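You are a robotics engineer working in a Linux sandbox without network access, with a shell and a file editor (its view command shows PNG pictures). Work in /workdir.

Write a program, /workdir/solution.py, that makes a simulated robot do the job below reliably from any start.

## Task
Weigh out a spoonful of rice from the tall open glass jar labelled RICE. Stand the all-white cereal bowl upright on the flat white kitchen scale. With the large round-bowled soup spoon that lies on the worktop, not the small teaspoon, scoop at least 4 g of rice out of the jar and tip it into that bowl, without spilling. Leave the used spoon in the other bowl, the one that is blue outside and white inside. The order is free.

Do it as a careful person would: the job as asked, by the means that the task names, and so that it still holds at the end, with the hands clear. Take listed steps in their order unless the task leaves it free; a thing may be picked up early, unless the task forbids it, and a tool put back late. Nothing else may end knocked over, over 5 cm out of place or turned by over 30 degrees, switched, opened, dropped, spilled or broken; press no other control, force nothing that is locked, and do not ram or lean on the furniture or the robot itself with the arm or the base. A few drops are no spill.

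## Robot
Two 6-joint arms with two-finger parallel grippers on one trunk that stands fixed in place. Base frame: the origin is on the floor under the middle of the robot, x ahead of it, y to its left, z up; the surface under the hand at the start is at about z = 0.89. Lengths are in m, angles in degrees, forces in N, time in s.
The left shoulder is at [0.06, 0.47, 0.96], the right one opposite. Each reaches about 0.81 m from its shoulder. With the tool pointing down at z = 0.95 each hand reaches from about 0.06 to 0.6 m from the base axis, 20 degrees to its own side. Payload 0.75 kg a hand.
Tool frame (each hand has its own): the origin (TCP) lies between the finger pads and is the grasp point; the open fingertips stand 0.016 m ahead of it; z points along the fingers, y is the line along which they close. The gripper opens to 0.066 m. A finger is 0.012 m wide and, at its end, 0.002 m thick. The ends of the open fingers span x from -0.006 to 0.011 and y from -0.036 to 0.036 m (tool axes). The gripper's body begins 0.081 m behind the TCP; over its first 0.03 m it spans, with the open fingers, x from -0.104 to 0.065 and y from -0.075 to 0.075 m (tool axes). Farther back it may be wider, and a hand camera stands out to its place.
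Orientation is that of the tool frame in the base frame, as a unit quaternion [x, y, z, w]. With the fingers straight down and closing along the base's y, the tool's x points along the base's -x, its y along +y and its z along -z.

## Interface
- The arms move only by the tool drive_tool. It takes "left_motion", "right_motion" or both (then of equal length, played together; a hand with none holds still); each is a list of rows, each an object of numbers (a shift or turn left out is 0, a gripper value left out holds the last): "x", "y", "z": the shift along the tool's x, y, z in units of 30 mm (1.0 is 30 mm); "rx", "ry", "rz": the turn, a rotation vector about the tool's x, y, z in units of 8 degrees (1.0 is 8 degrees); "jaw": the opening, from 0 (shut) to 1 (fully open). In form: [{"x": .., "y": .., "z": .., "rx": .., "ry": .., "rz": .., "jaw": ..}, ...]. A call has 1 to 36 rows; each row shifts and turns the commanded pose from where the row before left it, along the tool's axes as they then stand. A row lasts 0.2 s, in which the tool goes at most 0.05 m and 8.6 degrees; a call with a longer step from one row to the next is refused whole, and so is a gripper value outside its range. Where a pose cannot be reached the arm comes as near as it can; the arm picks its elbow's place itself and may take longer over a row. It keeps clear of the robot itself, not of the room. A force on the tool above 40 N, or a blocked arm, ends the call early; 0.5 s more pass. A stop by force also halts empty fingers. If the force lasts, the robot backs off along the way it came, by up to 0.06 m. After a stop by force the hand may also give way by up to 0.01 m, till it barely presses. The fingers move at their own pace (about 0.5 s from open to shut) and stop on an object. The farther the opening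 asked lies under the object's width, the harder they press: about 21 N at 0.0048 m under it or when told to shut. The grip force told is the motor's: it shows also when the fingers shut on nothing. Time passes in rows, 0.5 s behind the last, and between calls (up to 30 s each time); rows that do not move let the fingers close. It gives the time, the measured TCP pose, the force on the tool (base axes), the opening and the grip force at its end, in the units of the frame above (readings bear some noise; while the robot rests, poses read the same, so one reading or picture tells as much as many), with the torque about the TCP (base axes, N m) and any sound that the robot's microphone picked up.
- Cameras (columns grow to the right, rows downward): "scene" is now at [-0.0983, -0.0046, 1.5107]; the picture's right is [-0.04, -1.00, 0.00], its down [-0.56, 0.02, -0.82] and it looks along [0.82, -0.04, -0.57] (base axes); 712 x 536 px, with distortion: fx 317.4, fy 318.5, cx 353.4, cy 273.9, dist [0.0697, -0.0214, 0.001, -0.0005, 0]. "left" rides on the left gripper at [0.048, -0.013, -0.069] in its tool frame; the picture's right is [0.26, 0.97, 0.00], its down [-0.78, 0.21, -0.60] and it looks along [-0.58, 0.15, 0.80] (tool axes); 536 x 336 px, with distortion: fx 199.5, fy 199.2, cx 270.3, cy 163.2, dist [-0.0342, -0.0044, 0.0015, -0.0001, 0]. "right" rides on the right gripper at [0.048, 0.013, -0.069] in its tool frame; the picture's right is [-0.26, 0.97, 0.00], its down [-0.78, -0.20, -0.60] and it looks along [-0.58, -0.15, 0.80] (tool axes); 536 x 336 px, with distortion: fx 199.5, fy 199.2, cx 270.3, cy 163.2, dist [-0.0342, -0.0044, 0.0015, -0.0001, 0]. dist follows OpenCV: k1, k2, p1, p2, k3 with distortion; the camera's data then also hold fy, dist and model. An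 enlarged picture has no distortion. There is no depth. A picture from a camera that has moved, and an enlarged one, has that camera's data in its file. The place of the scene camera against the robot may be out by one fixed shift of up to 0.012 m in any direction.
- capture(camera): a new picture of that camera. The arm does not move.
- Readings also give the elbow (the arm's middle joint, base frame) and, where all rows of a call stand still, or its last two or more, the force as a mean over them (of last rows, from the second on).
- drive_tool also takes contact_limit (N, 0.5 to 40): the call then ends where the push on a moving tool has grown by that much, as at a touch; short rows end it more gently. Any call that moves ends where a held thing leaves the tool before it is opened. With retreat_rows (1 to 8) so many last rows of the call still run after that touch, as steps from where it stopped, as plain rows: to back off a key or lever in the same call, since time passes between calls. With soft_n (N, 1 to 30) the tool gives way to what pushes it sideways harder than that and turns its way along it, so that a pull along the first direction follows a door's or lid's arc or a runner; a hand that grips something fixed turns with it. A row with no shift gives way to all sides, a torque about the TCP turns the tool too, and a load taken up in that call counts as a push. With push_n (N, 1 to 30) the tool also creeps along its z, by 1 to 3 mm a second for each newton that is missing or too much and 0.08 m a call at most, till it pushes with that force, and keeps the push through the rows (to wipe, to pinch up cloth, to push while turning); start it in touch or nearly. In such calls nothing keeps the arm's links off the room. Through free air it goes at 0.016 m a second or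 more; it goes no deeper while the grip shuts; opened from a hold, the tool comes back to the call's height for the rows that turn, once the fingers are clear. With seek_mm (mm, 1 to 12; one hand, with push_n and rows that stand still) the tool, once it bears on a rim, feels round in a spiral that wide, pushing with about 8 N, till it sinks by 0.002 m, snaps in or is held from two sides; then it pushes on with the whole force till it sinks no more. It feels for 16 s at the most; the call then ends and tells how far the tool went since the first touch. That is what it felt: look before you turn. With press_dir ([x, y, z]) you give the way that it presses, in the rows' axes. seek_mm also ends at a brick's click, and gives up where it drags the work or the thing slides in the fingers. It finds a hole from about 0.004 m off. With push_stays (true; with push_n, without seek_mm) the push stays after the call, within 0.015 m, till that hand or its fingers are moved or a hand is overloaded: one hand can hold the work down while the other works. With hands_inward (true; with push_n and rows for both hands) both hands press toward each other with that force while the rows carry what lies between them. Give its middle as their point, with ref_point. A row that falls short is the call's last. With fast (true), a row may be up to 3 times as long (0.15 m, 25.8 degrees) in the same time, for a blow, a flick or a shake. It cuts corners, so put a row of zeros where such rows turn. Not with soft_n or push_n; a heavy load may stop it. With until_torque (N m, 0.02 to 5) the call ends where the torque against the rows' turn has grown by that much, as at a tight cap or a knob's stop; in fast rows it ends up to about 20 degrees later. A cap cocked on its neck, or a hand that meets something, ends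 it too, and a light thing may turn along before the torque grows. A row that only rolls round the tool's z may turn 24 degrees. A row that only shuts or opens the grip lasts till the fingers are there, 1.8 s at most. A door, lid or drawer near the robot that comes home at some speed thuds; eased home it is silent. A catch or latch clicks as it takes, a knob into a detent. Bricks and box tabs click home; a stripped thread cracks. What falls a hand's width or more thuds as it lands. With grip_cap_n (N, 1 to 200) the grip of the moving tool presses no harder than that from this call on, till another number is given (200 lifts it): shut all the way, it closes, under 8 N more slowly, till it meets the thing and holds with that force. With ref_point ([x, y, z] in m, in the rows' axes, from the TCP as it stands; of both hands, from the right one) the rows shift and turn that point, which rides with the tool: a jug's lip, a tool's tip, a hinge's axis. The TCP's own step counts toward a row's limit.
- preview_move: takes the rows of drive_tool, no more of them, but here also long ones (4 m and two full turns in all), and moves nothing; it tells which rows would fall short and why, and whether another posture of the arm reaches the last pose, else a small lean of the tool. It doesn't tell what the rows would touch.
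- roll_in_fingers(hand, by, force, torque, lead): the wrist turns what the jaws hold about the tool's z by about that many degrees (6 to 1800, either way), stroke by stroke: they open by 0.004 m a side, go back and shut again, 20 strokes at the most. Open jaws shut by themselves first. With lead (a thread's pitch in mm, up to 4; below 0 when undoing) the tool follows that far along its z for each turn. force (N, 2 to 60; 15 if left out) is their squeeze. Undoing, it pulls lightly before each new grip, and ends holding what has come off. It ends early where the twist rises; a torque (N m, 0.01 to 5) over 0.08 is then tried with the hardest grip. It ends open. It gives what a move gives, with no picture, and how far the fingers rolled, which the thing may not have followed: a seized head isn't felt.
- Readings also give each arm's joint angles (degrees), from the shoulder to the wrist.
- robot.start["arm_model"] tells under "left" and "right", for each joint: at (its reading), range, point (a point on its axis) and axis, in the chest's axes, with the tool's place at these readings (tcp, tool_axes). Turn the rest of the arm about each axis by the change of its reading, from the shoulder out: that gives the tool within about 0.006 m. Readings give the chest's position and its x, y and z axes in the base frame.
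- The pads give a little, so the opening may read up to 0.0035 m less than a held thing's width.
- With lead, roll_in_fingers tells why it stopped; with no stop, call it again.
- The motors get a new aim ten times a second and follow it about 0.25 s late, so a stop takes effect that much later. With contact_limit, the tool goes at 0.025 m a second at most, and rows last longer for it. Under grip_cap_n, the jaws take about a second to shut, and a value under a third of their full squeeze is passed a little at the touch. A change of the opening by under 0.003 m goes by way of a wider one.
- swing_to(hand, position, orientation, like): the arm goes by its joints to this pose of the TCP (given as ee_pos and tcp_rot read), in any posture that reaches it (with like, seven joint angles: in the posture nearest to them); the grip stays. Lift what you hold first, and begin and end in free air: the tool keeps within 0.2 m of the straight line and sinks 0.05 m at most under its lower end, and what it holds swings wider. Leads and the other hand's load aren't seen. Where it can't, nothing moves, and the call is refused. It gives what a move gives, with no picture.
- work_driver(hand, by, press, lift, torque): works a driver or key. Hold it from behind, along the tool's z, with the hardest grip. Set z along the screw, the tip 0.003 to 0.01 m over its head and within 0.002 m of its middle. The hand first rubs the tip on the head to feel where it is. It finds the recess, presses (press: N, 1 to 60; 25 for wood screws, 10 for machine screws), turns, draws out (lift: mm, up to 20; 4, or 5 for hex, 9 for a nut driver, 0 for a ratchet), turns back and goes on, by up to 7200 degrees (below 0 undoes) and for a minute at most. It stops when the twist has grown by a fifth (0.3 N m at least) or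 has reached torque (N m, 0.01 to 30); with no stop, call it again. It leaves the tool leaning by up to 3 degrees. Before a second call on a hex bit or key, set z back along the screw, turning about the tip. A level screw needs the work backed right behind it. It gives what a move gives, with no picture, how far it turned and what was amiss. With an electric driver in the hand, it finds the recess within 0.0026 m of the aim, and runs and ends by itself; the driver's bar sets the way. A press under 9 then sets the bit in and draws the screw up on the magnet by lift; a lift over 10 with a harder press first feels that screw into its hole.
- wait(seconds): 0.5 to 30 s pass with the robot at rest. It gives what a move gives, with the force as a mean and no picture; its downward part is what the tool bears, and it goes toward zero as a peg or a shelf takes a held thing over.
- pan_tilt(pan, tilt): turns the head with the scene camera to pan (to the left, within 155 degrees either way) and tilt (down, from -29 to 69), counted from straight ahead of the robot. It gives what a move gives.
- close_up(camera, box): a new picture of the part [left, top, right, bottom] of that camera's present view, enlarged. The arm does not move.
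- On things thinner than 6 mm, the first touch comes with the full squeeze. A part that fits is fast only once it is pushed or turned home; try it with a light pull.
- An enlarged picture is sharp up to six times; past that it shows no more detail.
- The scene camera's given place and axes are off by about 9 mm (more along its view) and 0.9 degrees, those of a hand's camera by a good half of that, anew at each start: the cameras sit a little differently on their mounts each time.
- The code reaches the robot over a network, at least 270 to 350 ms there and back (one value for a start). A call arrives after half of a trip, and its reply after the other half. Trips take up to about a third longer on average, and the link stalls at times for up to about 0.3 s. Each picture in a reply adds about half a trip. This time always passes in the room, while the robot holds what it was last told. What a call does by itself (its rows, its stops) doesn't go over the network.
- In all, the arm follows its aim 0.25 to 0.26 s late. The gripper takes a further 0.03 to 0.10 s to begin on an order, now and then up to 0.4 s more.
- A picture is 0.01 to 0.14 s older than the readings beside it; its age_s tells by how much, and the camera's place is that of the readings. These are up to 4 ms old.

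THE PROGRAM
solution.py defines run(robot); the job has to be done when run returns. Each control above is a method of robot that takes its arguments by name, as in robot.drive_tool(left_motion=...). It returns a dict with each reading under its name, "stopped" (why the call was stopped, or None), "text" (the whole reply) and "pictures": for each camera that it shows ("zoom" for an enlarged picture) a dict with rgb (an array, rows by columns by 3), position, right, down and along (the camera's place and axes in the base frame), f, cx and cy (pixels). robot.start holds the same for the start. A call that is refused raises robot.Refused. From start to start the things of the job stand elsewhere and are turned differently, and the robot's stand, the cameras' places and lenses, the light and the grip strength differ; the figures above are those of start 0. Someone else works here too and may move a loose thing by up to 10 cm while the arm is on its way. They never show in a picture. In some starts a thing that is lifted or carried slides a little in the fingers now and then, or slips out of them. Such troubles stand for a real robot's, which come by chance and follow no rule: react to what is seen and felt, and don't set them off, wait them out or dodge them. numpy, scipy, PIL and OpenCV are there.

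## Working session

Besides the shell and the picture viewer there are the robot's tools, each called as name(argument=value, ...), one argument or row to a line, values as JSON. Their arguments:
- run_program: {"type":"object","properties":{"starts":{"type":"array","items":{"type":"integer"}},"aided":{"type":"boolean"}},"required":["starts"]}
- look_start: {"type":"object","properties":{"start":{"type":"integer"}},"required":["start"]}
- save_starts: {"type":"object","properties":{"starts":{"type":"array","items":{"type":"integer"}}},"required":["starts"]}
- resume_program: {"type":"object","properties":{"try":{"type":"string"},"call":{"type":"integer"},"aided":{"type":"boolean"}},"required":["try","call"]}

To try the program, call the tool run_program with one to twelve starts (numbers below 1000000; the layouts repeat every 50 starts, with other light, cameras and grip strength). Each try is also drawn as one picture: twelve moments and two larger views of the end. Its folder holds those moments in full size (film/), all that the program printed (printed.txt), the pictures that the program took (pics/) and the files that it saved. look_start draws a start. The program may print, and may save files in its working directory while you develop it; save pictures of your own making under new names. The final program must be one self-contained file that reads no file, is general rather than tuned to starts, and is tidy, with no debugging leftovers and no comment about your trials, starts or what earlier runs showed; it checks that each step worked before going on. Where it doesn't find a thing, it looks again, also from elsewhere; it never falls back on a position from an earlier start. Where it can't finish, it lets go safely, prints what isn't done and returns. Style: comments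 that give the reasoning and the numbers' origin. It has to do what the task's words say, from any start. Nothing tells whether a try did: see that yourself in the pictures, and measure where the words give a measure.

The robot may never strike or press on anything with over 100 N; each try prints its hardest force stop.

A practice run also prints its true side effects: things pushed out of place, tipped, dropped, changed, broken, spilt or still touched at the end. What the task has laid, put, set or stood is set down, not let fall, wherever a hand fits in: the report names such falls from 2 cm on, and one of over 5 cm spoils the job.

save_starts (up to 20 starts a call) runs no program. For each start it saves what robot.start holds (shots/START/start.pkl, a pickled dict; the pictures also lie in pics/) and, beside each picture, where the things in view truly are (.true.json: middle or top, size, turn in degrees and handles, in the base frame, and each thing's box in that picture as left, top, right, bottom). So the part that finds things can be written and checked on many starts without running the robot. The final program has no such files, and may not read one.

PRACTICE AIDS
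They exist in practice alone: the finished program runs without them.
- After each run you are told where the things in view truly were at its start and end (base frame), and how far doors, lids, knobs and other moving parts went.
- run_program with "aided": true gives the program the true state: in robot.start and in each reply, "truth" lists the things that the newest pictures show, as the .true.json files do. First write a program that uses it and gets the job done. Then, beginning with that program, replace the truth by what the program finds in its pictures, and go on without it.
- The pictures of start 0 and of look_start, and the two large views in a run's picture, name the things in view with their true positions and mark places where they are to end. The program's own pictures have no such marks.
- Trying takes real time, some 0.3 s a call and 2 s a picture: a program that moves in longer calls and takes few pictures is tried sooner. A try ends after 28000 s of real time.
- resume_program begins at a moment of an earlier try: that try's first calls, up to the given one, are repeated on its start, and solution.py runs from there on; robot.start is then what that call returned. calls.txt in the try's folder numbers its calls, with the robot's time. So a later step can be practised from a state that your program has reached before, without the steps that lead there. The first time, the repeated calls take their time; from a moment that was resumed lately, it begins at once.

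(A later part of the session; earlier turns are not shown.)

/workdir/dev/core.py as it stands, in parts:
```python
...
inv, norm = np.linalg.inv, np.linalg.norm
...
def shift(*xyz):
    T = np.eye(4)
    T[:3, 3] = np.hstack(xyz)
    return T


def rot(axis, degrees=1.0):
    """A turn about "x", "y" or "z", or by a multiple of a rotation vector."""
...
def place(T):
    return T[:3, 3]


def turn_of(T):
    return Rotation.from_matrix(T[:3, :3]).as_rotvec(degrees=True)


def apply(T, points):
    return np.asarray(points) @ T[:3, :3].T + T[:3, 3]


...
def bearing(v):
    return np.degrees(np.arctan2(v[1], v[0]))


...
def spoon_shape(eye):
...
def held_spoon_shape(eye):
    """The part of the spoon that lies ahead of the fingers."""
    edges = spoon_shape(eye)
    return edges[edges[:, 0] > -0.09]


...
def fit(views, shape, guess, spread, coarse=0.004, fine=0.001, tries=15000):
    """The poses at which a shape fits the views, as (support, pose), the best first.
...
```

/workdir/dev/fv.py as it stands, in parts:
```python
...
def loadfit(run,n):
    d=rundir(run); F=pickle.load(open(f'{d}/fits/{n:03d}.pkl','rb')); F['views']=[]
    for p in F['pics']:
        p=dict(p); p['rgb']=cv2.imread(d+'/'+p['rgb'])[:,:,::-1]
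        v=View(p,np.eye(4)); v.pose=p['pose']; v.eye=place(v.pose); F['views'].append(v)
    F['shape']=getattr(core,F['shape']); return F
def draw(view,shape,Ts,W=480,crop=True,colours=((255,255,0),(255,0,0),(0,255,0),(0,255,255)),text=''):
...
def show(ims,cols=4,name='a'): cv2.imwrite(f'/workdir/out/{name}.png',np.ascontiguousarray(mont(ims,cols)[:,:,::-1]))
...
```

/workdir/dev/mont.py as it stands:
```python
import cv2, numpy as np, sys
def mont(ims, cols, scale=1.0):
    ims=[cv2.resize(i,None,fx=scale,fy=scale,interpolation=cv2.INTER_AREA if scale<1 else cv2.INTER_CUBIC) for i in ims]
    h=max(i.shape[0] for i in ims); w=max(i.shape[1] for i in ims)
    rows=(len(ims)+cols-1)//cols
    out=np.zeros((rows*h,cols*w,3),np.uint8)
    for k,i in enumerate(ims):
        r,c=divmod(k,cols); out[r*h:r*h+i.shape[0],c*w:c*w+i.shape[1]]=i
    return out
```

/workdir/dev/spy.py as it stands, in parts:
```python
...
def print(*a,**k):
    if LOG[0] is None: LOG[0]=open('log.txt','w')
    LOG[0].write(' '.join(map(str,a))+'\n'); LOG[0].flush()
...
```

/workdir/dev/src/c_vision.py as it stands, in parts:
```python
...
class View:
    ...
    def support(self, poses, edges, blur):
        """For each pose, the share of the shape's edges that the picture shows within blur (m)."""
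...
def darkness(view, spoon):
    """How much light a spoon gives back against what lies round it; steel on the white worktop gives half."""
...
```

```bash
cd /workdir/dev; cat spy.py; cat lg.sh; cat sp.py; cat fv.py; cat mock.py; ls /workdir /workdir/runs 2>/dev/null | head -80
```

```text
"""dev wrapper: logs calls, fits and errors against the truth"""
import sys,os,pickle,time,traceback
import numpy as np, cv2
import core
from core import *
from tp import spoon_angles
np.set_printoptions(precision=1,suppress=True,linewidth=220)
LOG=[None]
def print(*a,**k):
    if LOG[0] is None: LOG[0]=open('log.txt','w')
    LOG[0].write(' '.join(map(str,a))+'\n'); LOG[0].flush()
def both(*a):
    import builtins; builtins.print(*a); print('>>',*a)
def true_poses(truth):
    out={'bowl':[],'jar':[],'scale':[],'spoon':[]}
    for t in truth:
        n=t['name']
        if n=='cereal bowl': out['bowl'].append(shift(t['centre'])@shift(0,0,.030))
        if n=='rice jar': out['jar'].append(shift(t['centre'])@shift(0,0,.0635))
        if n=='kitchen scale pan': out['scale'].append(shift(t['top'])@rot('z',t['yaw']+90))
        if n=='soup spoon':
            p,r=spoon_angles(t)
            out['spoon']+=[shift(t['centre'])@rot('z',t['yaw'])@rot('y',p)@rot('x',s*r)@shift(.064,0,.0045) for s in (1,-1)]
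    return out
GROUP=dict(bowl_shape='bowl',ring_shape='jar',jar_shape='jar',scale_shape='scale',display_shape='scale',spoon_shape='spoon',held_spoon_shape='spoon')
class Spy:
    def __init__(s,robot):
        s.r=robot; s.start=robot.start; s.Refused=robot.Refused; s.log=[]; s.truth=robot.start.get('truth',[]); s.n=0; s.t=0; s.last=robot.start
    def __getattr__(s,name):
        def f(**kw):
            s.n+=1
            try: r=getattr(s.r,name)(**kw)
            except s.Refused as e:
                print(f'  [{s.n}] {name} REFUSED {e}'); raise
            if 'truth' in r: s.truth=r['truth']
            s.t=r.get('t',s.t)
            for cam,p in (r.get('pictures') or {}).items(): p['cam']=kw.get('camera'); p['call']=s.n; p['truth']=r.get('truth')
            if 'left_ee_pos' in r: s.last=r
            who=[f.name for f in traceback.extract_stack() if f.filename.endswith('core.py')]
            s.log.append(dict(n=s.n,name=name,kw=kw,who=who,r={k:v for k,v in r.items() if k!='pictures'}))
            if name in('drive_tool','swing_to'):
                h=kw.get('hand') or ('left' if 'left_motion' in kw else 'right')
                print(f"  [{s.n}] t={s.t:.0f} {'/'.join(who[2:])} {h} {np.array(r[h+'_ee_pos'])*1000} q{np.round(np.delete(r[h+'_joint angles'],2))} F{np.array(r[h+'_ft_force'])} gap {r[h+'_finger_gap']*1000:.1f}",r['stopped'] or '', [l for l in r['text'].split('\n') if 'sound' in l.lower() or 'heard' in l.lower()] or '')
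            return r
        return f
def install(spy):
    os.makedirs('fits',exist_ok=True); real=core.fit; count=[0]
    def fit(views,shape,guess,spread,**kw):
        t=time.process_time(); res=real(views,shape,guess,spread,**kw); count[0]+=1
        who=[f.name for f in traceback.extract_stack() if f.filename.endswith('core.py')]
        name=shape.__name__; T=res[0][1]
        truth=sum([v.picture.get('truth') or [] for v in views],[])
        c=true_poses(truth).get(GROUP.get(name),[])
        G=min(c,key=lambda G:norm(place(G)-place(T))+1e-4*norm(turn_of(inv(G)@T))) if c else None
        err='' if G is None else f'err {(place(T)-place(G))*1000} rot {turn_of(inv(G)@T) if GROUP[name] in("spoon","scale") else np.degrees(T[:2,2])}'
        print(f"F{count[0]} {'/'.join(who[2:])} {name} {[v.picture.get('cam') for v in views]} sup {' '.join('%.2f'%r[0] for r in res[:4])} at {place(T)*1000} moved {(place(T)-place(guess))*1000} {err} {time.process_time()-t:.1f}s",flush=True)
        pics=[]
        for v in views:
            p=dict(v.picture); f=f"fits/p{p['call']:03d}.png"
            if not os.path.exists(f): cv2.imwrite(f,np.ascontiguousarray(p['rgb'][:,:,::-1]))
            p['rgb']=f; p['pose']=v.pose; pics.append(p)
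        pickle.dump(dict(pics=pics,shape=name,guess=guess,spread=spread,kw=kw,res=res,true=G,who=who),open(f'fits/{count[0]:03d}.pkl','wb'))
        return res
    core.fit=fit
    chk=core.Arm.check
    def check(arm,reply):
        spy.log[-1]['aim']=arm.aim.copy(); spy.log[-1]['side']=arm.side; return chk(arm,reply)
    core.Arm.check=check
def run(robot,body=None):
    spy=Spy(robot); install(spy); core.print=both
    try: (body or core.run)(spy)
    finally: pickle.dump(spy.log,open('log.pkl','wb'))
# lg.sh RUN START from to : compact log
f=$(ls -d /workdir/runs/$(printf %03d $1)_start$2)/log.txt
sed -E 's/\[ +/[/g; s/ +\]/]/g; s/  +/ /g; s/\.( |\])/\1/g; s/(stand_bowl_on_scale|take_spoon)\///; s/\/(glide\/)?drive//; s/\/travel\/swing/~/; s/_shape//; s/ [0-9.]+s$//; s/ at \[[^]]*\]//; s/ (left|right) \[/ [/; s/sup ([0-9.]+)( [0-9.]+)*/\1/; s/([0-9][0-9])\.[0-9]/\1/g' $f | sed -n "${3:-1},${4:-999}p" | cut -c1-170
import sys,pickle; from fv import rundir; from tp import spoon_angles; import numpy as np
L=pickle.load(open(rundir(sys.argv[1])+'/log.pkl','rb')); last=None
for l in L[int(sys.argv[2])-1:int(sys.argv[3])]:
    t=[t for t in l['r'].get('truth',[]) if t['name']=='soup spoon']
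    if t and t[0]['centre']!=last: last=t[0]['centre']; print(l['n'],l['who'][2:4],last,t[0]['yaw'],*spoon_angles(t[0]))
"""python3 fv.py RUN fitnos [cols] [width]: draws logged fits"""
import sys,glob,pickle,core
from core import *
from mont import mont
def rundir(run):
    r,_,s=str(run).partition("_"); return glob.glob(f"/workdir/runs/{int(r):03d}_*{s}")[0]
def loadfit(run,n):
    d=rundir(run); F=pickle.load(open(f'{d}/fits/{n:03d}.pkl','rb')); F['views']=[]
    for p in F['pics']:
        p=dict(p); p['rgb']=cv2.imread(d+'/'+p['rgb'])[:,:,::-1]
        v=View(p,np.eye(4)); v.pose=p['pose']; v.eye=place(v.pose); F['views'].append(v)
    F['shape']=getattr(core,F['shape']); return F
def draw(view,shape,Ts,W=480,crop=True,colours=((255,255,0),(255,0,0),(0,255,0),(0,255,255)),text=''):
    uv=[view.pixels(apply(T,shape(apply(inv(T),view.eye))[:,:3])) for T in Ts]
    h,w=view.rgb.shape[:2]; lo,size=np.zeros(2),np.array([w,w*.75])
    if crop:
        a=np.clip(uv[0],0,(w,h)); s=max(np.ptp(a[:,0]),np.ptp(a[:,1])/.75,60)*1.35; size=np.array([s,s*.75]); lo=(a.min(0)+a.max(0))/2-size/2
    k=W/size[0]; im=cv2.warpAffine(view.rgb,np.array([[k,0,-lo[0]*k],[0,k,-lo[1]*k]]),(W,int(W*.75)),flags=cv2.INTER_CUBIC)
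    for pts,c in zip(uv,colours):
        for u,v in (pts-lo)*k:
            if abs(u)<1e4 and abs(v)<1e4: cv2.circle(im,(int(u*16),int(v*16)),16,c,-1,cv2.LINE_AA,4)
    cv2.putText(im,text,(4,14),0,.5,(0,255,255),1); return im
def show(ims,cols=4,name='a'): cv2.imwrite(f'/workdir/out/{name}.png',np.ascontiguousarray(mont(ims,cols)[:,:,::-1]))
if __name__=='__main__':
    ims=[]
    for n in eval(sys.argv[2]):
        F=loadfit(sys.argv[1],n)
        for v in F['views']: ims.append(draw(v,F['shape'],[F['res'][0][1]],int(sys.argv[4]) if len(sys.argv)>4 else 400,crop=len(sys.argv)<6,text=f"F{n} {F['res'][0][0]:.2f}"))
    show(ims,int(sys.argv[3]) if len(sys.argv)>3 else 4)
"""kinematic mock: checks planning logic for all layouts"""
import sys,pickle,json,time,traceback
import core
from core import *
from feas import layout
np.set_printoptions(precision=4,suppress=True,linewidth=200)
class Robot:
    class Refused(Exception): pass
    def __init__(s,n,jit=None):
        s.start=pickle.load(open(f'/workdir/shots/{n}/start.pkl','rb')); L=layout(n)
        s.T={'white bowl':shift(L['W'][:2],.951),'blue bowl':shift(L['B'][:2],.951),'jar':shift(L['jar'][:2],1.0325),'scale':shift(L['pan']),'spoon':shift(L['sp'][:2],.9035)@rot('z',L['yaw'])@shift(.064,0,0)}
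        if jit is not None: jit(s.T)
        s.mug=(L['pan'][0]+.232,L['pan'][1]+.64)
        s.arm={h:Arm(s,h) for h in('left','right')}; s.held={}; s.gap=dict(left=.066,right=.066); s.t=0; s.calls=0; s.pinches=0; s.minc=1; s.maxroll=0
    def reply(s):
        r={'stopped':None}; s.calls+=1
        for h,a in s.arm.items():
            r[h+'_ee_pos']=place(a.pose);r[h+'_tcp_rot']=Rotation.from_matrix(a.pose[:3,:3]).as_quat();r[h+'_finger_gap']=s.gap[h];r[h+'_finger_force']=25;r[h+'_joint angles']=np.insert(a.joints*a.signs,2,0)
        return r
    def setp(s,h,T,q):
        a=s.arm[h]; a.pose=T;a.joints=q
        if h in s.held: s.T[s.held[h][0]]=T@s.held[h][1]
        s.minc=min(s.minc,a.clearance([T],[(*s.T['jar'][:2,3],.045,1.048),(*s.mug,.04,.985)]) if apart(T@shift(0,0,0),s.T['jar'])>.125 else 1)
    def swing_to(s,hand,position,orientation,like):
        a=s.arm[hand]; q=np.delete(like,2)*a.signs
        for p in np.linspace(a.joints,q,10): s.setp(hand,a.tool_at(p),p)
        s.t+=2.5; return s.reply()
    def pan_tilt(s,**k): return s.reply()
    def drive_tool(s,push_n=None,press_dir=None,**k):
        (key,rows),=k.items(); h=key[:-7]; a=s.arm[h]; assert 1<=len(rows)<=36
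        for r in rows:
            d=np.array([r[c] for c in 'xyz'])*.03; w=np.array([r[c] for c in('rx','ry','rz')])*8
            assert norm(d)<=.05 and norm(w)<=8.6,(d,w)
            T=a.pose@shift(d)@rot(w); q=a.solve(T,a.joints[3],0); q=a.solve(T,None,0) if q is None else q; assert q is not None
            s.maxroll=max(s.maxroll,abs(q[3]-a.joints[3])); s.setp(h,T,q)
            if 'jaw' in r:
                n='spoon' if h=='left' else 'white bowl'
                if r['jaw']==0: s.gap[h]=.008; s.pinches+=(h not in s.held); s.held.setdefault(h,(n,inv(T)@s.T[n]))
                else: s.gap[h]=.066*r['jaw']; s.held.pop(h,None)
        if push_n:
            dz=apply(a.pose,(.008,0,.016))[2]-.89 if h=='left' else s.T['white bowl'][2,3]-.969
            T=shift(0,0,-min(dz,.02))@a.pose; s.setp(h,T,a.solve(T,a.joints[3],0))
        s.t+=.2*len(rows)+1; return s.reply()
class MEyes(Eyes):
    def look(s,c):
        class V: eye=np.array([-.1,0,1.5])
        s.wide[c]=V; return V
    def search(s,name,camera):
        T=s.robot.T[name]; eye=np.array([-.1,0,1.5]); ray=place(T)-eye; z=TABLE+KINDS[name].height
        s.seen[name]=shift(eye+ray*(z-eye[2])/ray[2])@rot('z',bearing(T[:2,0])); return True
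    def clutter(s): return np.array([(*s.robot.mug,.05,.99)])
    def calibrate(s): s.calibrated=True
    def spoon_at(s,name,guess,spread,*a): return s.robot.T['spoon']
    def read_scale(s,*a): s.n=getattr(s,'n',-1)+1; return 254+6*s.n
core.Eyes=MEyes
Job.steer=lambda s,arm,shape,thing,*a,**k: thing
def one(n,jit=None):
    r=Robot(n,jit); j=Job(r); t=time.time(); info=[]
    bp=j.best_path; j.best_path=lambda *a,**k:(info.append(bp(*a,**k)),info[-1])[1]
    ss=j.steepest_scoop; j.steepest_scoop=lambda *a:(info.append(ss(*a)),info[-1])[1]
    try: j.carry_on(); res='ok'
    except Setback as e: res='FAIL '+str(e)+' '+str([f.name for f in traceback.extract_tb(e.__traceback__)][2:])
    print(n,res,'pinches',r.pinches-1,info,'t',int(r.t),'calls',r.calls,'minc',round(r.minc,3),'roll/row',int(r.maxroll),'cpu',round(time.time()-t,1),flush=True)
if __name__=='__main__':
    for n in (map(int,sys.argv[1:]) if sys.argv[1:] else range(50)): one(n)
/workdir:
dev
out
pics
runs
shots
solution.py
start0

/workdir/runs:
004_start1
005_start1
006_start1
007_start1
008_start4
009_start4
010_start4
011_start4
012_start4
013_start4
014_start4
015_start4
016_start4
017_start4
017_start5
018_start100
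018_start102
018_start110
018_start112
018_start116
018_start117
018_start121
018_start124
018_start139
018_start142
018_start145
018_start148
019_start103
019_start107
020_start103
020_start105
020_start106
020_start110
```

```bash
cd /workdir/runs; ls 020_start103 020_start103/pics | head -80; ls 016_start4/pics 015_start4/pics 014_start4/pics 017_start4/pics | grep -i left | head -30; sh /workdir/dev/lg.sh 20 103 | tail -50
```

```text
020_start103:
calls.txt
film
film.png
fits
log.pkl
log.txt
pics
printed.txt
solution.py

020_start103/pics:
000_left.json
000_left.png
000_right.json
000_right.png
000_scene.json
000_scene.png
005_scene.json
005_scene.png
006_zoom.json
006_zoom.png
007_scene.json
007_scene.png
008_zoom.json
008_zoom.png
009_scene.json
009_scene.png
010_zoom.json
010_zoom.png
011_scene.json
011_scene.png
012_zoom.json
012_zoom.png
016_right.json
016_right.png
018_right.json
018_right.png
026_scene.json
026_scene.png
027_zoom.json
027_zoom.png
028_scene.json
028_scene.png
029_zoom.json
029_zoom.png
030_scene.json
030_scene.png
031_zoom.json
031_zoom.png
032_scene.json
032_scene.png
033_zoom.json
033_zoom.png
037_right.json
037_right.png
039_right.json
039_right.png
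049_scene.json
049_scene.png
050_zoom.json
050_zoom.png
051_right.json
051_right.png
065_scene.json
065_scene.png
066_zoom.json
066_zoom.png
067_scene.json
067_scene.png
068_zoom.json
068_zoom.png
069_scene.json
069_scene.png
070_zoom.json
070_zoom.png
071_zoom.json
071_zoom.png
075_left.json
075_left.png
105_left.json
105_left.png
150_left.json
150_left.png
000_left.json
000_left.png
000_left.json
000_left.png
F34 post_second_eye/calibrate ring ['right'] 0.82 moved [5.1 16 40] err [2.1 7.4 40] rot [3.6 -3]
F35 post_second_eye/calibrate bowl ['right'] 0.71 moved [-15 26 22] err [-9.1 17 22] rot [4.4 -3.5]
F36 post_second_eye/calibrate bowl ['right'] 0.65 moved [-0.1 14 27] err [-3.5 5.8 27] rot [4.3 -2.5]
 [84] t=148 scoop/carry~ [289 268 1120] q[41 -33 117 0 59 0] F[-0.4 1.9 5.4] gap 7.4 
F37 scoop/must_see_hold/see_hold/spoon_at ring ['scene', 'right'] 0.83 moved [-0 -0 0] err [-2.9 -2.4 0] rot [0 0]
F38 scoop/must_see_hold/see_hold/spoon_at held_spoon ['scene', 'right'] 0.72 moved [-13 11 -23] err [-2.9 -3.1 -0.5] rot [-2.8 -4.7 -5.2]
 [87] t=153 scoop/reach [309 233 1149] q[45 -12 87 -3 88 12] F[-7.1 7.6 -11] gap 7.4 
F39 scoop/see_hold/spoon_at ring ['scene', 'right'] 0.87 moved [-0.1 -0 0] err [-3 -2.5 0] rot [0 0]
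F40 scoop/see_hold/spoon_at held_spoon ['scene', 'right'] 0.68 moved [4.2 1.3 5.2] err [-3.4 -2.4 0.6] rot [-2.9 -2 -1.9]
 [90] t=157 scoop/reach [307 239 1137] q[42 -15 93 2 83 7] F[8.5 -8.8 8.4] gap 7.4 
 [91] t=160 scoop [332 226 1108] q[41 1 80 1 98 6] F[-10 9.3 -9.5] gap 7.4 
F41 scoop/see_hold/spoon_at ring ['scene', 'right'] 0.83 moved [0.2 0 0] err [-2.9 -2.5 0] rot [0 0]
F42 scoop/see_hold/spoon_at held_spoon ['scene', 'right'] 0.62 moved [-0 0.3 1.7] err [-2 -2.4 -0.8] rot [-4.2 -1.9 -2.1]
 [94] t=169 scoop [293 244 1115] q[47 -31 117 -6 55 16] F[8.7 -6.6 6.9] gap 7.7 
 [95] t=171 scoop [295 249 1135] q[46 -33 116 -6 54 17] F[-0.2 -2.7 -6.2] gap 7.7 
 [96] t=176 pour/carry [320 0.5 1131] q[74 22 56 -38 81 69] F[-4.6 20 -11] gap 7.7 
F43 pour/must_see_hold/see_hold/spoon_at bowl ['scene', 'right'] 0.73 moved [-0.5 0.2 0] err [-0.6 -1.1 0] rot [0 0]
F44 pour/must_see_hold/see_hold/spoon_at held_spoon ['scene', 'right'] 0.39 moved [5.2 31 -24] err [-3.3 17 -23] rot [-19 10 -11]
 [99] t=179 pour/must_see_hold [319 -1.2 1150] q[74 23 50 -38 84 66] F[-6 21 -12] gap 7.7 
F45 pour/must_see_hold/see_hold/spoon_at bowl ['scene', 'right'] 0.74 moved [-0.3 -0.2 0] err [-0.9 -1.3 0] rot [0 0]
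F46 pour/must_see_hold/see_hold/spoon_at held_spoon ['scene', 'right'] 0.36 moved [-3.6 32 -8.1] err [-11 19 -5.3] rot [-19 -4.6 -24]
>> Setback: the spoon in the hand isn't to be seen
 [102] t=184 survey/park~ [274 -603 1195] q[-43 -25 90 14 100 -38] F[9.2 -7.3 8.9] gap 65 
 [103] t=192 survey/park/carry [332 392 1182] q[35 -34 108 -29 74 51] F[5.1 -7.4 8.7] gap 7.7 
 [104] t=195 survey/park/carry [338 523 1190] q[-8 -37 108 -5 67 16] F[-5.3 -2.1 -9.1] gap 7.7 
F47 survey/find/search scale ['scene'] 0.67 moved [-45 -30 0] err [6.1 -10 0] rot [0 0 0.8]
F48 survey/find/search scale ['scene'] 0.87 moved [-3.2 -0.7 3.8] err [3 -10 3.8] rot [-1.4 -0.5 0.8]
F49 survey/find/search jar ['scene'] 0.71 moved [-113 189 0] err [-2.6 -10 0] rot [0 0]
F50 survey/find/search jar ['scene'] 0.87 moved [-1.5 0.8 1.3] err [-4.1 -9.9 1.3] rot [0.4 0.4]
F51 survey/find/search bowl ['scene'] 0.64 moved [128 239 0] err [-2.4 -7.6 0] rot [0 0]
F52 survey/find/search bowl ['scene'] 0.80 moved [-1.9 -0.8 0.6] err [-4.3 -8.5 0.6] rot [-0 1.6]
F53 survey/find_white_bowl/find/search bowl ['scene'] 0.65 moved [128 239 0] err [-2.3 -7.9 0] rot [0 0]
F54 survey/find_white_bowl/find/search bowl ['scene'] 0.92 moved [-21 -0.2 20] err [4.1 -9.5 2.2] rot [0.2 1.7]
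F55 weigh/read_scale display ['scene'] 0.95 moved [-5.1 1.4 5.4] err [1.4 -9.6 5.4] rot [0 0 1.4]
 [116] t=214 post_second_eye/set_jaw [272 -602 1195] q[-42 -25 90 14 101 -38] F[2 -2.5 1.1] gap 65 
 [117] t=217 post_second_eye~ [443 -274 1199] q[0 5 88 78 90 73] F[-16 -1.8 -6.6] gap 65 
F56 post_second_eye/calibrate ring ['scene'] 0.94 moved [-2.5 -1.2 2.3] err [-5.3 -10 2.3] rot [0.8 1.9]
F57 post_second_eye/calibrate bowl ['scene'] 0.90 moved [-3.3 0.2 3.5] err [3 -9.4 3.5] rot [0.4 1.7]
F58 post_second_eye/calibrate bowl ['scene'] 0.80 moved [-1.1 -0.4 1] err [-4.6 -8.6 1] rot [0.1 1.7]
F59 post_second_eye/calibrate ring ['right'] 0.80 moved [4.8 17 40] err [2 7.7 40] rot [3.9 -2.9]
F60 post_second_eye/calibrate bowl ['right'] 0.70 moved [-15 27 21] err [-9.2 17 21] rot [4.2 -3.8]
F61 post_second_eye/calibrate bowl ['right'] 0.66 moved [-0.3 13 27] err [-3.8 4.9 27] rot [4.3 -2.2]
 [126] t=235 pour/carry [325 123 1146] q[69 1 83 -40 78 74] F[-3.8 12 -9.1] gap 7.7 
 [127] t=238 pour/carry [322 1.5 1130] q[74 22 56 -39 82 68] F[-5.1 20 -11] gap 7.7 
F62 pour/must_see_hold/see_hold/spoon_at bowl ['scene', 'right'] 0.71 moved [-0.5 0.2 0] err [-1.1 -1 0] rot [0 0]
F63 pour/must_see_hold/see_hold/spoon_at held_spoon ['scene', 'right'] 0.37 moved [7.4 23 -25] err [0.8 10 -20] rot [-17 8.1 -16]
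 [130] t=242 pour/must_see_hold [321 0.2 1150] q[74 24 49 -38 86 66] F[-4.6 21 -12] gap 7.7 
F64 pour/must_see_hold/see_hold/spoon_at bowl ['scene', 'right'] 0.75 moved [-0.2 -0.2 0] err [-1.2 -1.2 0] rot [0 0]
F65 pour/must_see_hold/see_hold/spoon_at held_spoon ['scene', 'right'] 0.36 moved [6.5 28 -15] err [0.5 13 -10] rot [-16 2.1 -9.9]
>> Setback: the spoon in the hand isn't to be seen
```

```bash
cd /workdir/runs; ls 0{08,09,10,11,12,13,14,15,16,17}_start4/pics/*left*.png; cd /workdir/dev; python3 fv.py 20_103 "[44,38]" 2 600 x
```

```text
008_start4/pics/000_left.png
008_start4/pics/037_left.png
008_start4/pics/040_left.png
010_start4/pics/000_left.png
011_start4/pics/000_left.png
015_start4/pics/105_left.png
015_start4/pics/150_left.png
016_start4/pics/000_left.png
017_start4/pics/000_left.pngls: cannot access '009_start4/pics/*left*.png': No such file or directory
ls: cannot access '012_start4/pics/*left*.png': No such file or directory
ls: cannot access '013_start4/pics/*left*.png': No such file or directory
ls: cannot access '014_start4/pics/*left*.png': No such file or directory
```

View /workdir/out/a.png

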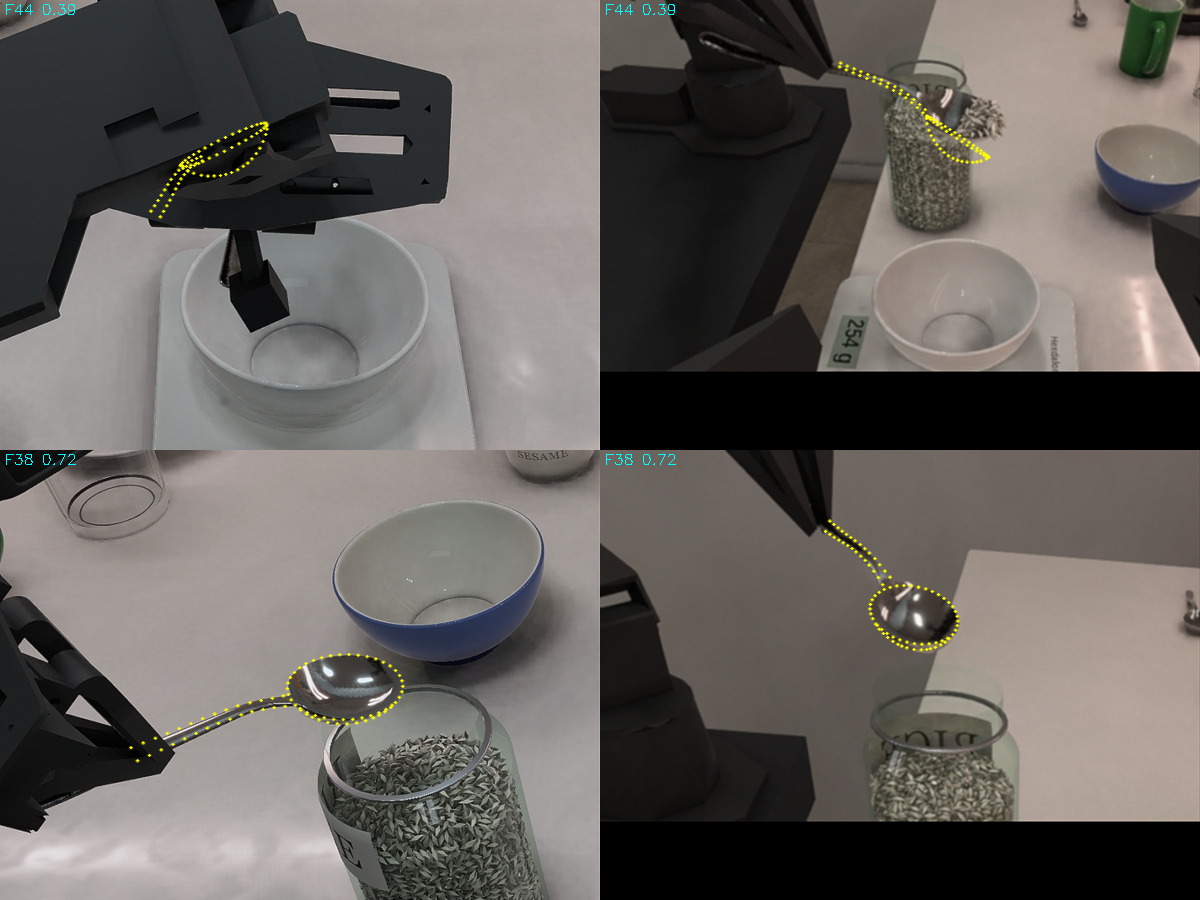

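```bash
cd /workdir/dev; python3 -c "
import cv2,numpy as np
ims=[cv2.resize(cv2.imread('/workdir/runs/'+f),None,fx=1.2,fy=1.2) for f in ('015_start4/pics/105_left.png','015_start4/pics/150_left.png','008_start4/pics/037_left.png','008_start4/pics/040_left.png')]
cv2.imwrite('/workdir/out/a.png',np.vstack([np.hstack(ims[:2]),np.hstack(ims[2:])]))"
```

```text
(no output)
```

View /workdir/out/a.png

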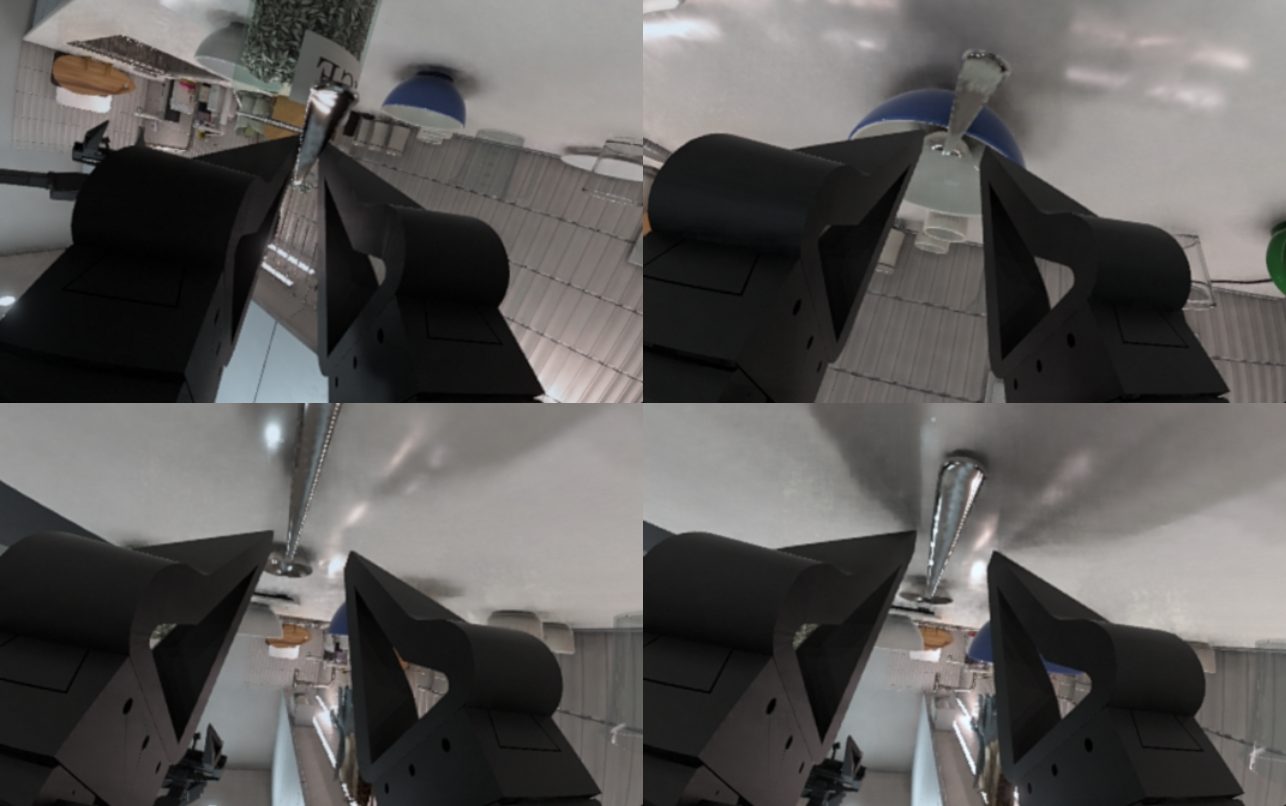

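```bash
cd /workdir/dev; cat > t1.py <<'E'
from fv import *
np.set_printoptions(precision=1,suppress=True,linewidth=200)
ims=[]
for n in (38,40,42,44,46,63,65):
    F=loadfit('20_103',n); G=F['true']
    for vs,name in ((F['views'][1:],'right'),(F['views'][:1],'scene')):
      for sp in ((.03,.03,.03,12,10,10),):
        r=fit(vs,held_spoon_shape,F['guess'],sp,tries=40000); T=r[0][1]
        print(n,name,['%.2f'%x[0] for x in r[:3]],'err',(place(T)-place(G))*1000,'rot',turn_of(inv(G)@T),'guess err',(place(F['guess'])-place(G))*1000,turn_of(inv(G)@F['guess']), 'true sup %.2f'%vs[0].support(G[None],held_spoon_shape(apply(inv(G),vs[0].eye)),.003)[0])
        if name=='right': ims.append(draw(vs[0],held_spoon_shape,[T],300,text=str(n)))
show(ims,4)
E
python3 t1.py
```

```text
38 right ['0.71', '0.70', '0.70'] err [ -0.5 -15.6   3.6] rot [-3.7 -6.  -6.3] guess err [ 10.7 -15.   22.9] [-9.3 -9.9  2.5] true sup 0.68
38 scene ['0.79', '0.79', '0.79'] err [ 2.4 -1.  -5.1] rot [-3.  -1.4 -0.5] guess err [ 10.7 -15.   22.9] [-9.3 -9.9  2.5] true sup 0.69
40 right ['0.76', '0.75', '0.75'] err [-3.3 -1.2  0.2] rot [-2.2 -1.1 -0.6] guess err [-7.6 -3.8 -4.6] [-2.6 -4.7 -6.8] true sup 0.70
40 scene ['0.67', '0.66', '0.62'] err [ 8.   1.  -9.7] rot [-2.  -1.1 -1.7] guess err [-7.6 -3.8 -4.6] [-2.6 -4.7 -6.8] true sup 0.62
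42 right ['0.71', '0.70', '0.70'] err [ -6.7  31.  -12.8] rot [ -2.2 -12.3  -7.2] guess err [-2.  -2.7 -2.5] [-3.8 -2.1 -1.7] true sup 0.71
42 scene ['0.76', '0.76', '0.76'] err [ 26.8  12.2 -30.5] rot [-6.9  4.2  8.1] guess err [-2.  -2.7 -2.5] [-3.8 -2.1 -1.7] true sup 0.57
44 right ['0.54', '0.53', '0.51'] err [ 0.3 -2.1  1.3] rot [ 16.   -6.  -11.2] guess err [ -8.5 -13.4   1. ] [10.9 -5.9 -9.3] true sup 0.36
44 scene ['0.32', '0.32', '0.30'] err [-19.   20.   -3.1] rot [ -0.2   5.1 -10.1] guess err [ -8.5 -13.4   1. ] [10.9 -5.9 -9.3] true sup -0.03
46 right ['0.51', '0.50', '0.50'] err [ 2.3  8.9 -3.3] rot [ 13.   -5.8 -10.8] guess err [ -7.4 -13.3   2.9] [ 7.4 -7.3 -9.4] true sup 0.48
46 scene ['0.36', '0.36', '0.31'] err [-18.5  20.1   4.8] rot [ -3.6   3.7 -11. ] guess err [ -7.4 -13.3   2.9] [ 7.4 -7.3 -9.4] true sup -0.01
63 right ['0.60', '0.60', '0.60'] err [-1.4  3.2 -0.9] rot [17.4 -3.9 -5.4] guess err [ -6.7 -12.7   5.1] [11.  -9.1 -9.1] true sup 0.45
63 scene ['0.33', '0.32', '0.32'] err [-26.4  15.6  10.5] rot [  0.4   1.9 -11.2] guess err [ -6.7 -12.7   5.1] [11.  -9.1 -9.1] true sup -0.00
65 right ['0.49', '0.49', '0.48'] err [-6.3 12.3 -3.6] rot [ 15.5  -8.8 -17. ] guess err [ -6.  -14.2   4.4] [13.6 -8.2 -9.3] true sup 0.23
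65 scene ['0.35', '0.34', '0.34'] err [ 22.2   9.3 -27.3] rot [  3.1   3.5 -16.7] guess err [ -6.  -14.2   4.4] [13.6 -8.2 -9.3] true sup -0.12
```

View /workdir/out/a.png

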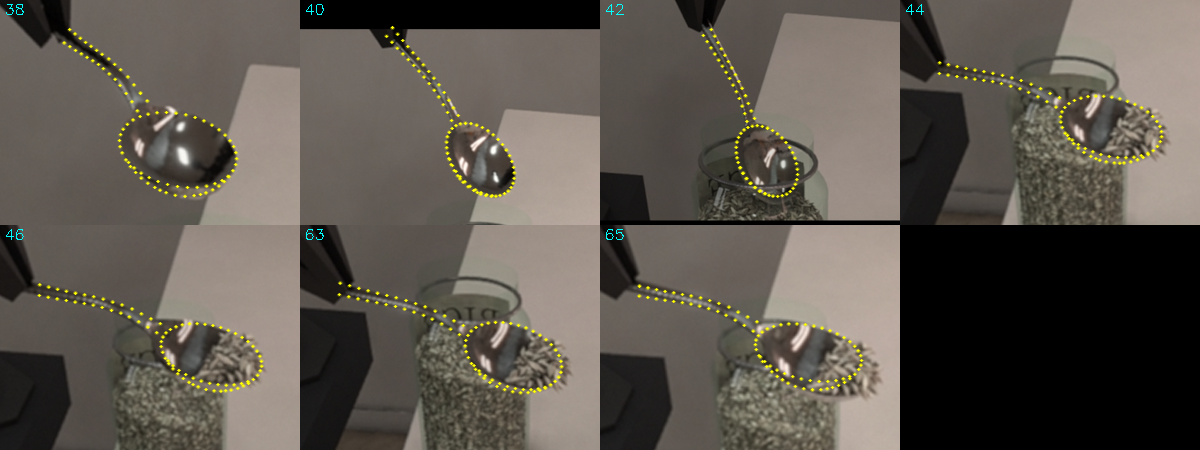

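```bash
cd /workdir/runs; for d in 019_start103 019_start107 020_start103 020_start105 020_start106 020_start110; do echo $d; grep -E "pinch_spoon" $d/log.txt | sed -E 's/\[ +/[/g; s/  +/ /g; s/take_spoon\///' | cut -c1-190 | head -16; done
```

```text
019_start103
019_start107
020_start103
 [61] t=108 pinch_spoon/set_jaw/drive left [270.9 601.1 1196.3] q[-42. -25. 90. 13. 101. -38.] F[0.5 -0.4 0. ] gap 65.8 
 [62] t=110 pinch_spoon/travel/swing left [467.1 375.9 965.3] q[-7. 14. 102. 48. 74. -111.] F[2.6 0.9 6.3] gap 65.8 
F29 pinch_spoon/steer spoon_shape ['left'] sup 0.49 0.49 0.49 0.48 at [488.2 288.2 894.1] moved [12.8 19.6 -9.4] err [8.2 2.2 -9.4] rot [-1.8 -1.1 4.7] 1.0s
 [64] t=113 pinch_spoon/reach/glide/drive left [479.2 394. 921.2] q[-10. 21. 101. 50. 73. -117.] F[-14.9 -2.7 2.4] gap 65.8 
F30 pinch_spoon/steer spoon_shape ['left'] sup 0.48 0.48 0.39 0.31 at [491.2 277. 891.1] moved [3. -11.2 -3. ] err [11.2 -9. -12.4] rot [-4. -1.8 5.3] 0.8s
 [66] t=117 pinch_spoon/reach/glide/drive left [483.2 382.6 905.3] q[-8. 24. 101. 51. 71. -116.] F[-3.5 6.2 13.3] gap 34.9 
 [67] t=118 pinch_spoon/reach/glide/drive left [483.1 382.7 905.1] q[-8. 24. 101. 51. 71. -116.] F[-14.2 3.6 14.9] gap 35.5 
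 [68] t=119 pinch_spoon/reach/glide/drive left [483.2 382.7 904.8] q[-8. 24. 101. 51. 71. -116.] F[-7.2 6.9 23.2] gap 35.2 
 [69] t=122 pinch_spoon/press_down/drive left [482.7 382.3 905.8] q[-8. 24. 101. 51. 72. -114.] F[0. 4.6 9.2] gap 36.7 
 [70] t=124 pinch_spoon/grip/set_jaw/drive left [481.5 380.5 904.9] q[-8. 24. 101. 50. 72. -114.] F[2.7 3.1 8.6] gap 8.0 
020_start105
 [39] t=74 pinch_spoon/set_jaw/drive left [271.2 601.1 1196.1] q[-42. -25. 90. 14. 101. -38.] F[1.1 0.8 1. ] gap 66.2 
 [40] t=77 pinch_spoon/travel/swing left [441.9 309.2 966.8] q[23. -8. 130. -4. 12. 4.] F[2.3 -0.8 7.1] gap 66.2 
F19 pinch_spoon/steer spoon_shape ['left'] sup 0.50 0.48 0.45 0.44 at [548.5 286.4 906.9] moved [10.2 18.8 3.4] err [-3.9 9.3 3.4] rot [-6.8 -6.6 2.1] 1.0s
 [42] t=80 pinch_spoon/reach/glide/drive left [445.3 313.3 950. ] q[21. -6. 133. 20. 5. -17.] F[2.9 0.5 5.5] gap 66.2 
 [43] t=81 pinch_spoon/reach/glide/drive left [446.4 314.8 948.2] q[21. -6. 134. 26. 4. -23.] F[2. 2.2 6.5] gap 66.2 
 [44] t=82 pinch_spoon/reach/glide/drive left [446.3 316.1 947.7] q[21. -6. 134. 32. 4. -30.] F[3.3 0.9 4.8] gap 66.2 
F20 pinch_spoon/steer spoon_shape ['left'] sup 0.55 0.54 0.50 0.43 at [553.8 294.8 907.2] moved [5.3 8.4 0.3] err [1.4 17.8 3.7] rot [-6.3 -2.6 4.6] 0.9s
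020_start106
 [40] t=76 pinch_spoon/set_jaw/drive left [270.8 601.2 1196.1] q[-42. -25. 90. 14. 101. -38.] F[2.1 1.6 1. ] gap 66.0 
 [41] t=78 pinch_spoon/travel/swing left [380.3 380.5 967.8] q[-10. -3. 124. 50. 70. -114.] F[1.6 2.2 8.2] gap 66.0 
F19 pinch_spoon/steer spoon_shape ['left'] sup 0.54 0.49 0.49 0.49 at [399.7 279.7 888.9] moved [3.6 4.9 -14.6] err [-4.2 3.1 -14.6] rot [-2.7 1. -0.4] 1.0s
 [43] t=82 pinch_spoon/reach/glide/drive left [385.6 382.4 918. ] q[-10. 6. 125. 51. 66. -120.] F[2. 0.5 7. ] gap 66.0 
F20 pinch_spoon/steer spoon_shape ['left'] sup 0.50 0.47 at [402.8 265.8 885.9] moved [3.1 -13.9 -3. ] err [-1.1 -10.9 -17.6] rot [-4.1 -3. -1.8] 0.7s
 [45] t=85 pinch_spoon/reach/glide/drive left [392.3 375.4 902.8] q[-10. 10. 124. 56. 66. -126.] F[-25.1 8.2 24.5] gap 34.1 
 [46] t=86 pinch_spoon/reach/glide/drive left [393.5 374.9 903.3] q[-10. 11. 124. 55. 66. -126.] F[2.4 0. 2.4] gap 37.2 stopped in row 2 (left hand): the force on the tool passed its limit a
 [65] t=118 pinch_spoon/set_jaw/drive left [272.6 602. 1194.3] q[-42. -25. 90. 14. 101. -38.] F[4.8 0.6 -1. ] gap 65.8 
 [66] t=120 pinch_spoon/travel/swing left [381. 380.4 967.5] q[-10. -2. 123. 49. 70. -114.] F[1.9 2.4 7.9] gap 65.8 
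F32 pinch_spoon/steer spoon_shape ['left'] sup 0.54 0.49 0.48 0.48 at [399.9 278.3 888.3] moved [3.8 3.6 -15.2] err [-4. 1.7 -15.2] rot [-2.3 -0.3 -0.5] 1.0s
 [68] t=123 pinch_spoon/reach/glide/drive left [386.1 382.9 915.8] q[-10. 6. 125. 52. 66. -122.] F[0.4 0.3 6.2] gap 65.8 
F33 pinch_spoon/steer spoon_shape ['left'] sup 0.50 0.46 0.46 0.39 at [402.3 266. 886.6] moved [2.4 -12.4 -1.7] err [-1.6 -10.6 -16.9] rot [-3.5 -2.9 -1.8] 0.8s
 [70] t=126 pinch_spoon/reach/glide/drive left [393.3 373.7 902.7] q[-10. 10. 124. 56. 65. -126.] F[-26.5 8.4 23.4] gap 34.1 
 [71] t=128 pinch_spoon/reach/glide/drive left [394.1 373.3 902.9] q[-10. 11. 124. 56. 66. -127.] F[1.4 1.7 2. ] gap 36.3 stopped in row 2 (left hand): the force on the tool passed its limit
 [90] t=160 pinch_spoon/set_jaw/drive left [272.3 602.1 1194.9] q[-42. -25. 90. 14. 101. -38.] F[3.3 -0.5 -3.7] gap 65.9 
 [91] t=162 pinch_spoon/travel/swing left [380.6 380.4 967.8] q[-10. -2. 123. 49. 70. -114.] F[2.1 1.8 7.8] gap 65.9 
020_start110
```

```bash
cd /workdir/dev; cat > t1.py <<'E'
from fv import *
np.set_printoptions(precision=1,suppress=True,linewidth=200)
ims=[]
P=np.array([-.099,0,0])
def handle_shape(eye): return spoon_shape(eye+P)-np.r_[P,0,0,0]
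for run,n in (('20_103',29),('20_105',19),('20_106',19),('20_103',30),('20_105',20),('20_106',20)):
    F=loadfit(run,n); G=F['true']@shift(P); vs=F['views']
    g=F['guess']@shift(P); g=shift(*g[:2,3],.9035)@rot('z',bearing(g[:2,0]))
    r=fit(vs,handle_shape,g,(.035,.035,.004,7,7,10),tries=40000); T=r[0][1]
    print(run,n,['%.2f'%x[0] for x in r[:4]],'err(spoon axes)',place(inv(G)@T)*1000,'rot',turn_of(inv(G)@T),'guess err',place(inv(G)@g)*1000,'old',place(inv(G)@F['res'][0][1]@shift(P))*1000,'dark %.2f'%darkness(vs[0],T@shift(-P)))
    for d in ((0,.07),(0,-.07),(.07,0),(-.07,0)):
        r=fit(vs,handle_shape,g@shift(d,0),(.035,.035,.004,7,7,10),tries=40000); print('    false',d,'%.2f'%r[0][0],'dark %.2f'%darkness(vs[0],r[0][1]@shift(-P)),place(inv(G)@r[0][1])*1000)
    ims.append(draw(vs[0],handle_shape,[T],420,crop=False,text=run+' '+str(n)))
show(ims,3)
E
python3 t1.py
```

```text
20_103 29 ['0.45', '0.45', '0.44', '0.43'] err(spoon axes) [-9.8 -3.  -3.9] rot [-2.8  0.5  5.5] guess err [ 17.7 -11.8   0. ] old [ -1.9   0.1 -11.3] dark 0.56
    false (0, 0.07) 0.26 dark 0.27 [-5.8 91.   1.5]
    false (0, -0.07) 0.18 dark 0.51 [ 42.  -98.7   0.7]
    false (0.07, 0) 0.23 dark 0.82 [119.9  24.3   4. ]
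    false (-0.07, 0) 0.41 dark 0.50 [-17.9  -6.4   3.3]
20_105 19 ['0.55', '0.47', '0.47', '0.44'] err(spoon axes) [-11.    0.5   0.2] rot [-5.9 -3.3  3.4] guess err [ -9.5 -13.5   0. ] old [-6.4  2.9 -7.6] dark 0.62
    false (0, 0.07) 0.29 dark 0.71 [-9.  23.4  2.5]
    false (0, -0.07) 0.17 dark 0.90 [-19.2 -60.7   3.5]
    false (0.07, 0) 0.44 dark 0.66 [26.1  5.4 -3.8]
    false (-0.07, 0) 0.33 dark 0.64 [-44.5  -3.7   4. ]
20_106 19 ['0.48', '0.46', '0.45', '0.41'] err(spoon axes) [-12.   -4.9  -4. ] rot [-2.1  3.7  0.5] guess err [ 0.8 -9.3  0. ] old [ -3.6  -3.  -12.9] dark 0.51
    false (0, 0.07) 0.28 dark 0.61 [-11.6  94.2   3.7]
    false (0, -0.07) 0.20 dark 1.00 [   4.8 -113.6    3.1]
    false (0.07, 0) 0.20 dark 0.92 [38.  -2.7  0.5]
    false (-0.07, 0) 0.32 dark 0.68 [-34.3  -8.2   1.1]
20_103 30 ['0.42', '0.36', '0.35', '0.35'] err(spoon axes) [-6.3 -1.8 -3.9] rot [-2.4  2.8  5.9] guess err [-1.9  0.1  0. ] old [  9.5   1.9 -15.2] dark 0.57
    false (0, 0.07) 0.23 dark 0.86 [25.8 37.7  4. ]
    false (0, -0.07) 0.27 dark 0.97 [ 19.1 -33.4   0.8]
    false (0.07, 0) 0.35 dark 0.80 [38.1  5.7 -3. ]
    false (-0.07, 0) 0.32 dark 0.64 [-36.7  -6.2   2.3]
20_105 20 ['0.55', '0.49', '0.47', '0.47'] err(spoon axes) [-10.7   7.8   0.2] rot [-5.6 -3.   4.4] guess err [-6.4  2.9  0. ] old [-4.9  8.9 -0.4] dark 0.62
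    false (0, 0.07) 0.20 dark 0.73 [26.7 39.9  4. ]
    false (0, -0.07) 0.21 dark 0.39 [ 32.5 -88.1   3.3]
    false (0.07, 0) 0.40 dark 0.60 [49.2 17.2 -3.5]
    false (-0.07, 0) 0.36 dark 0.60 [-44.2   1.2   2.8]
20_106 20 ['0.38', '0.37', '0.36', '0.33'] err(spoon axes) [-8.1 -6.  -4. ] rot [-4.6  4.5  0.9] guess err [-3.6 -3.   0. ] old [ 10.8   0.4 -22.9] dark 0.56
    false (0, 0.07) 0.19 dark 1.02 [ 7.3 37.5  4. ]
    false (0, -0.07) 0.22 dark 0.88 [ -1.6 -38.3  -2.7]
    false (0.07, 0) 0.29 dark 1.01 [31.9  2.  -2.6]
    false (-0.07, 0) 0.32 dark 0.68 [-51.9  -6.8  -3.6]
```

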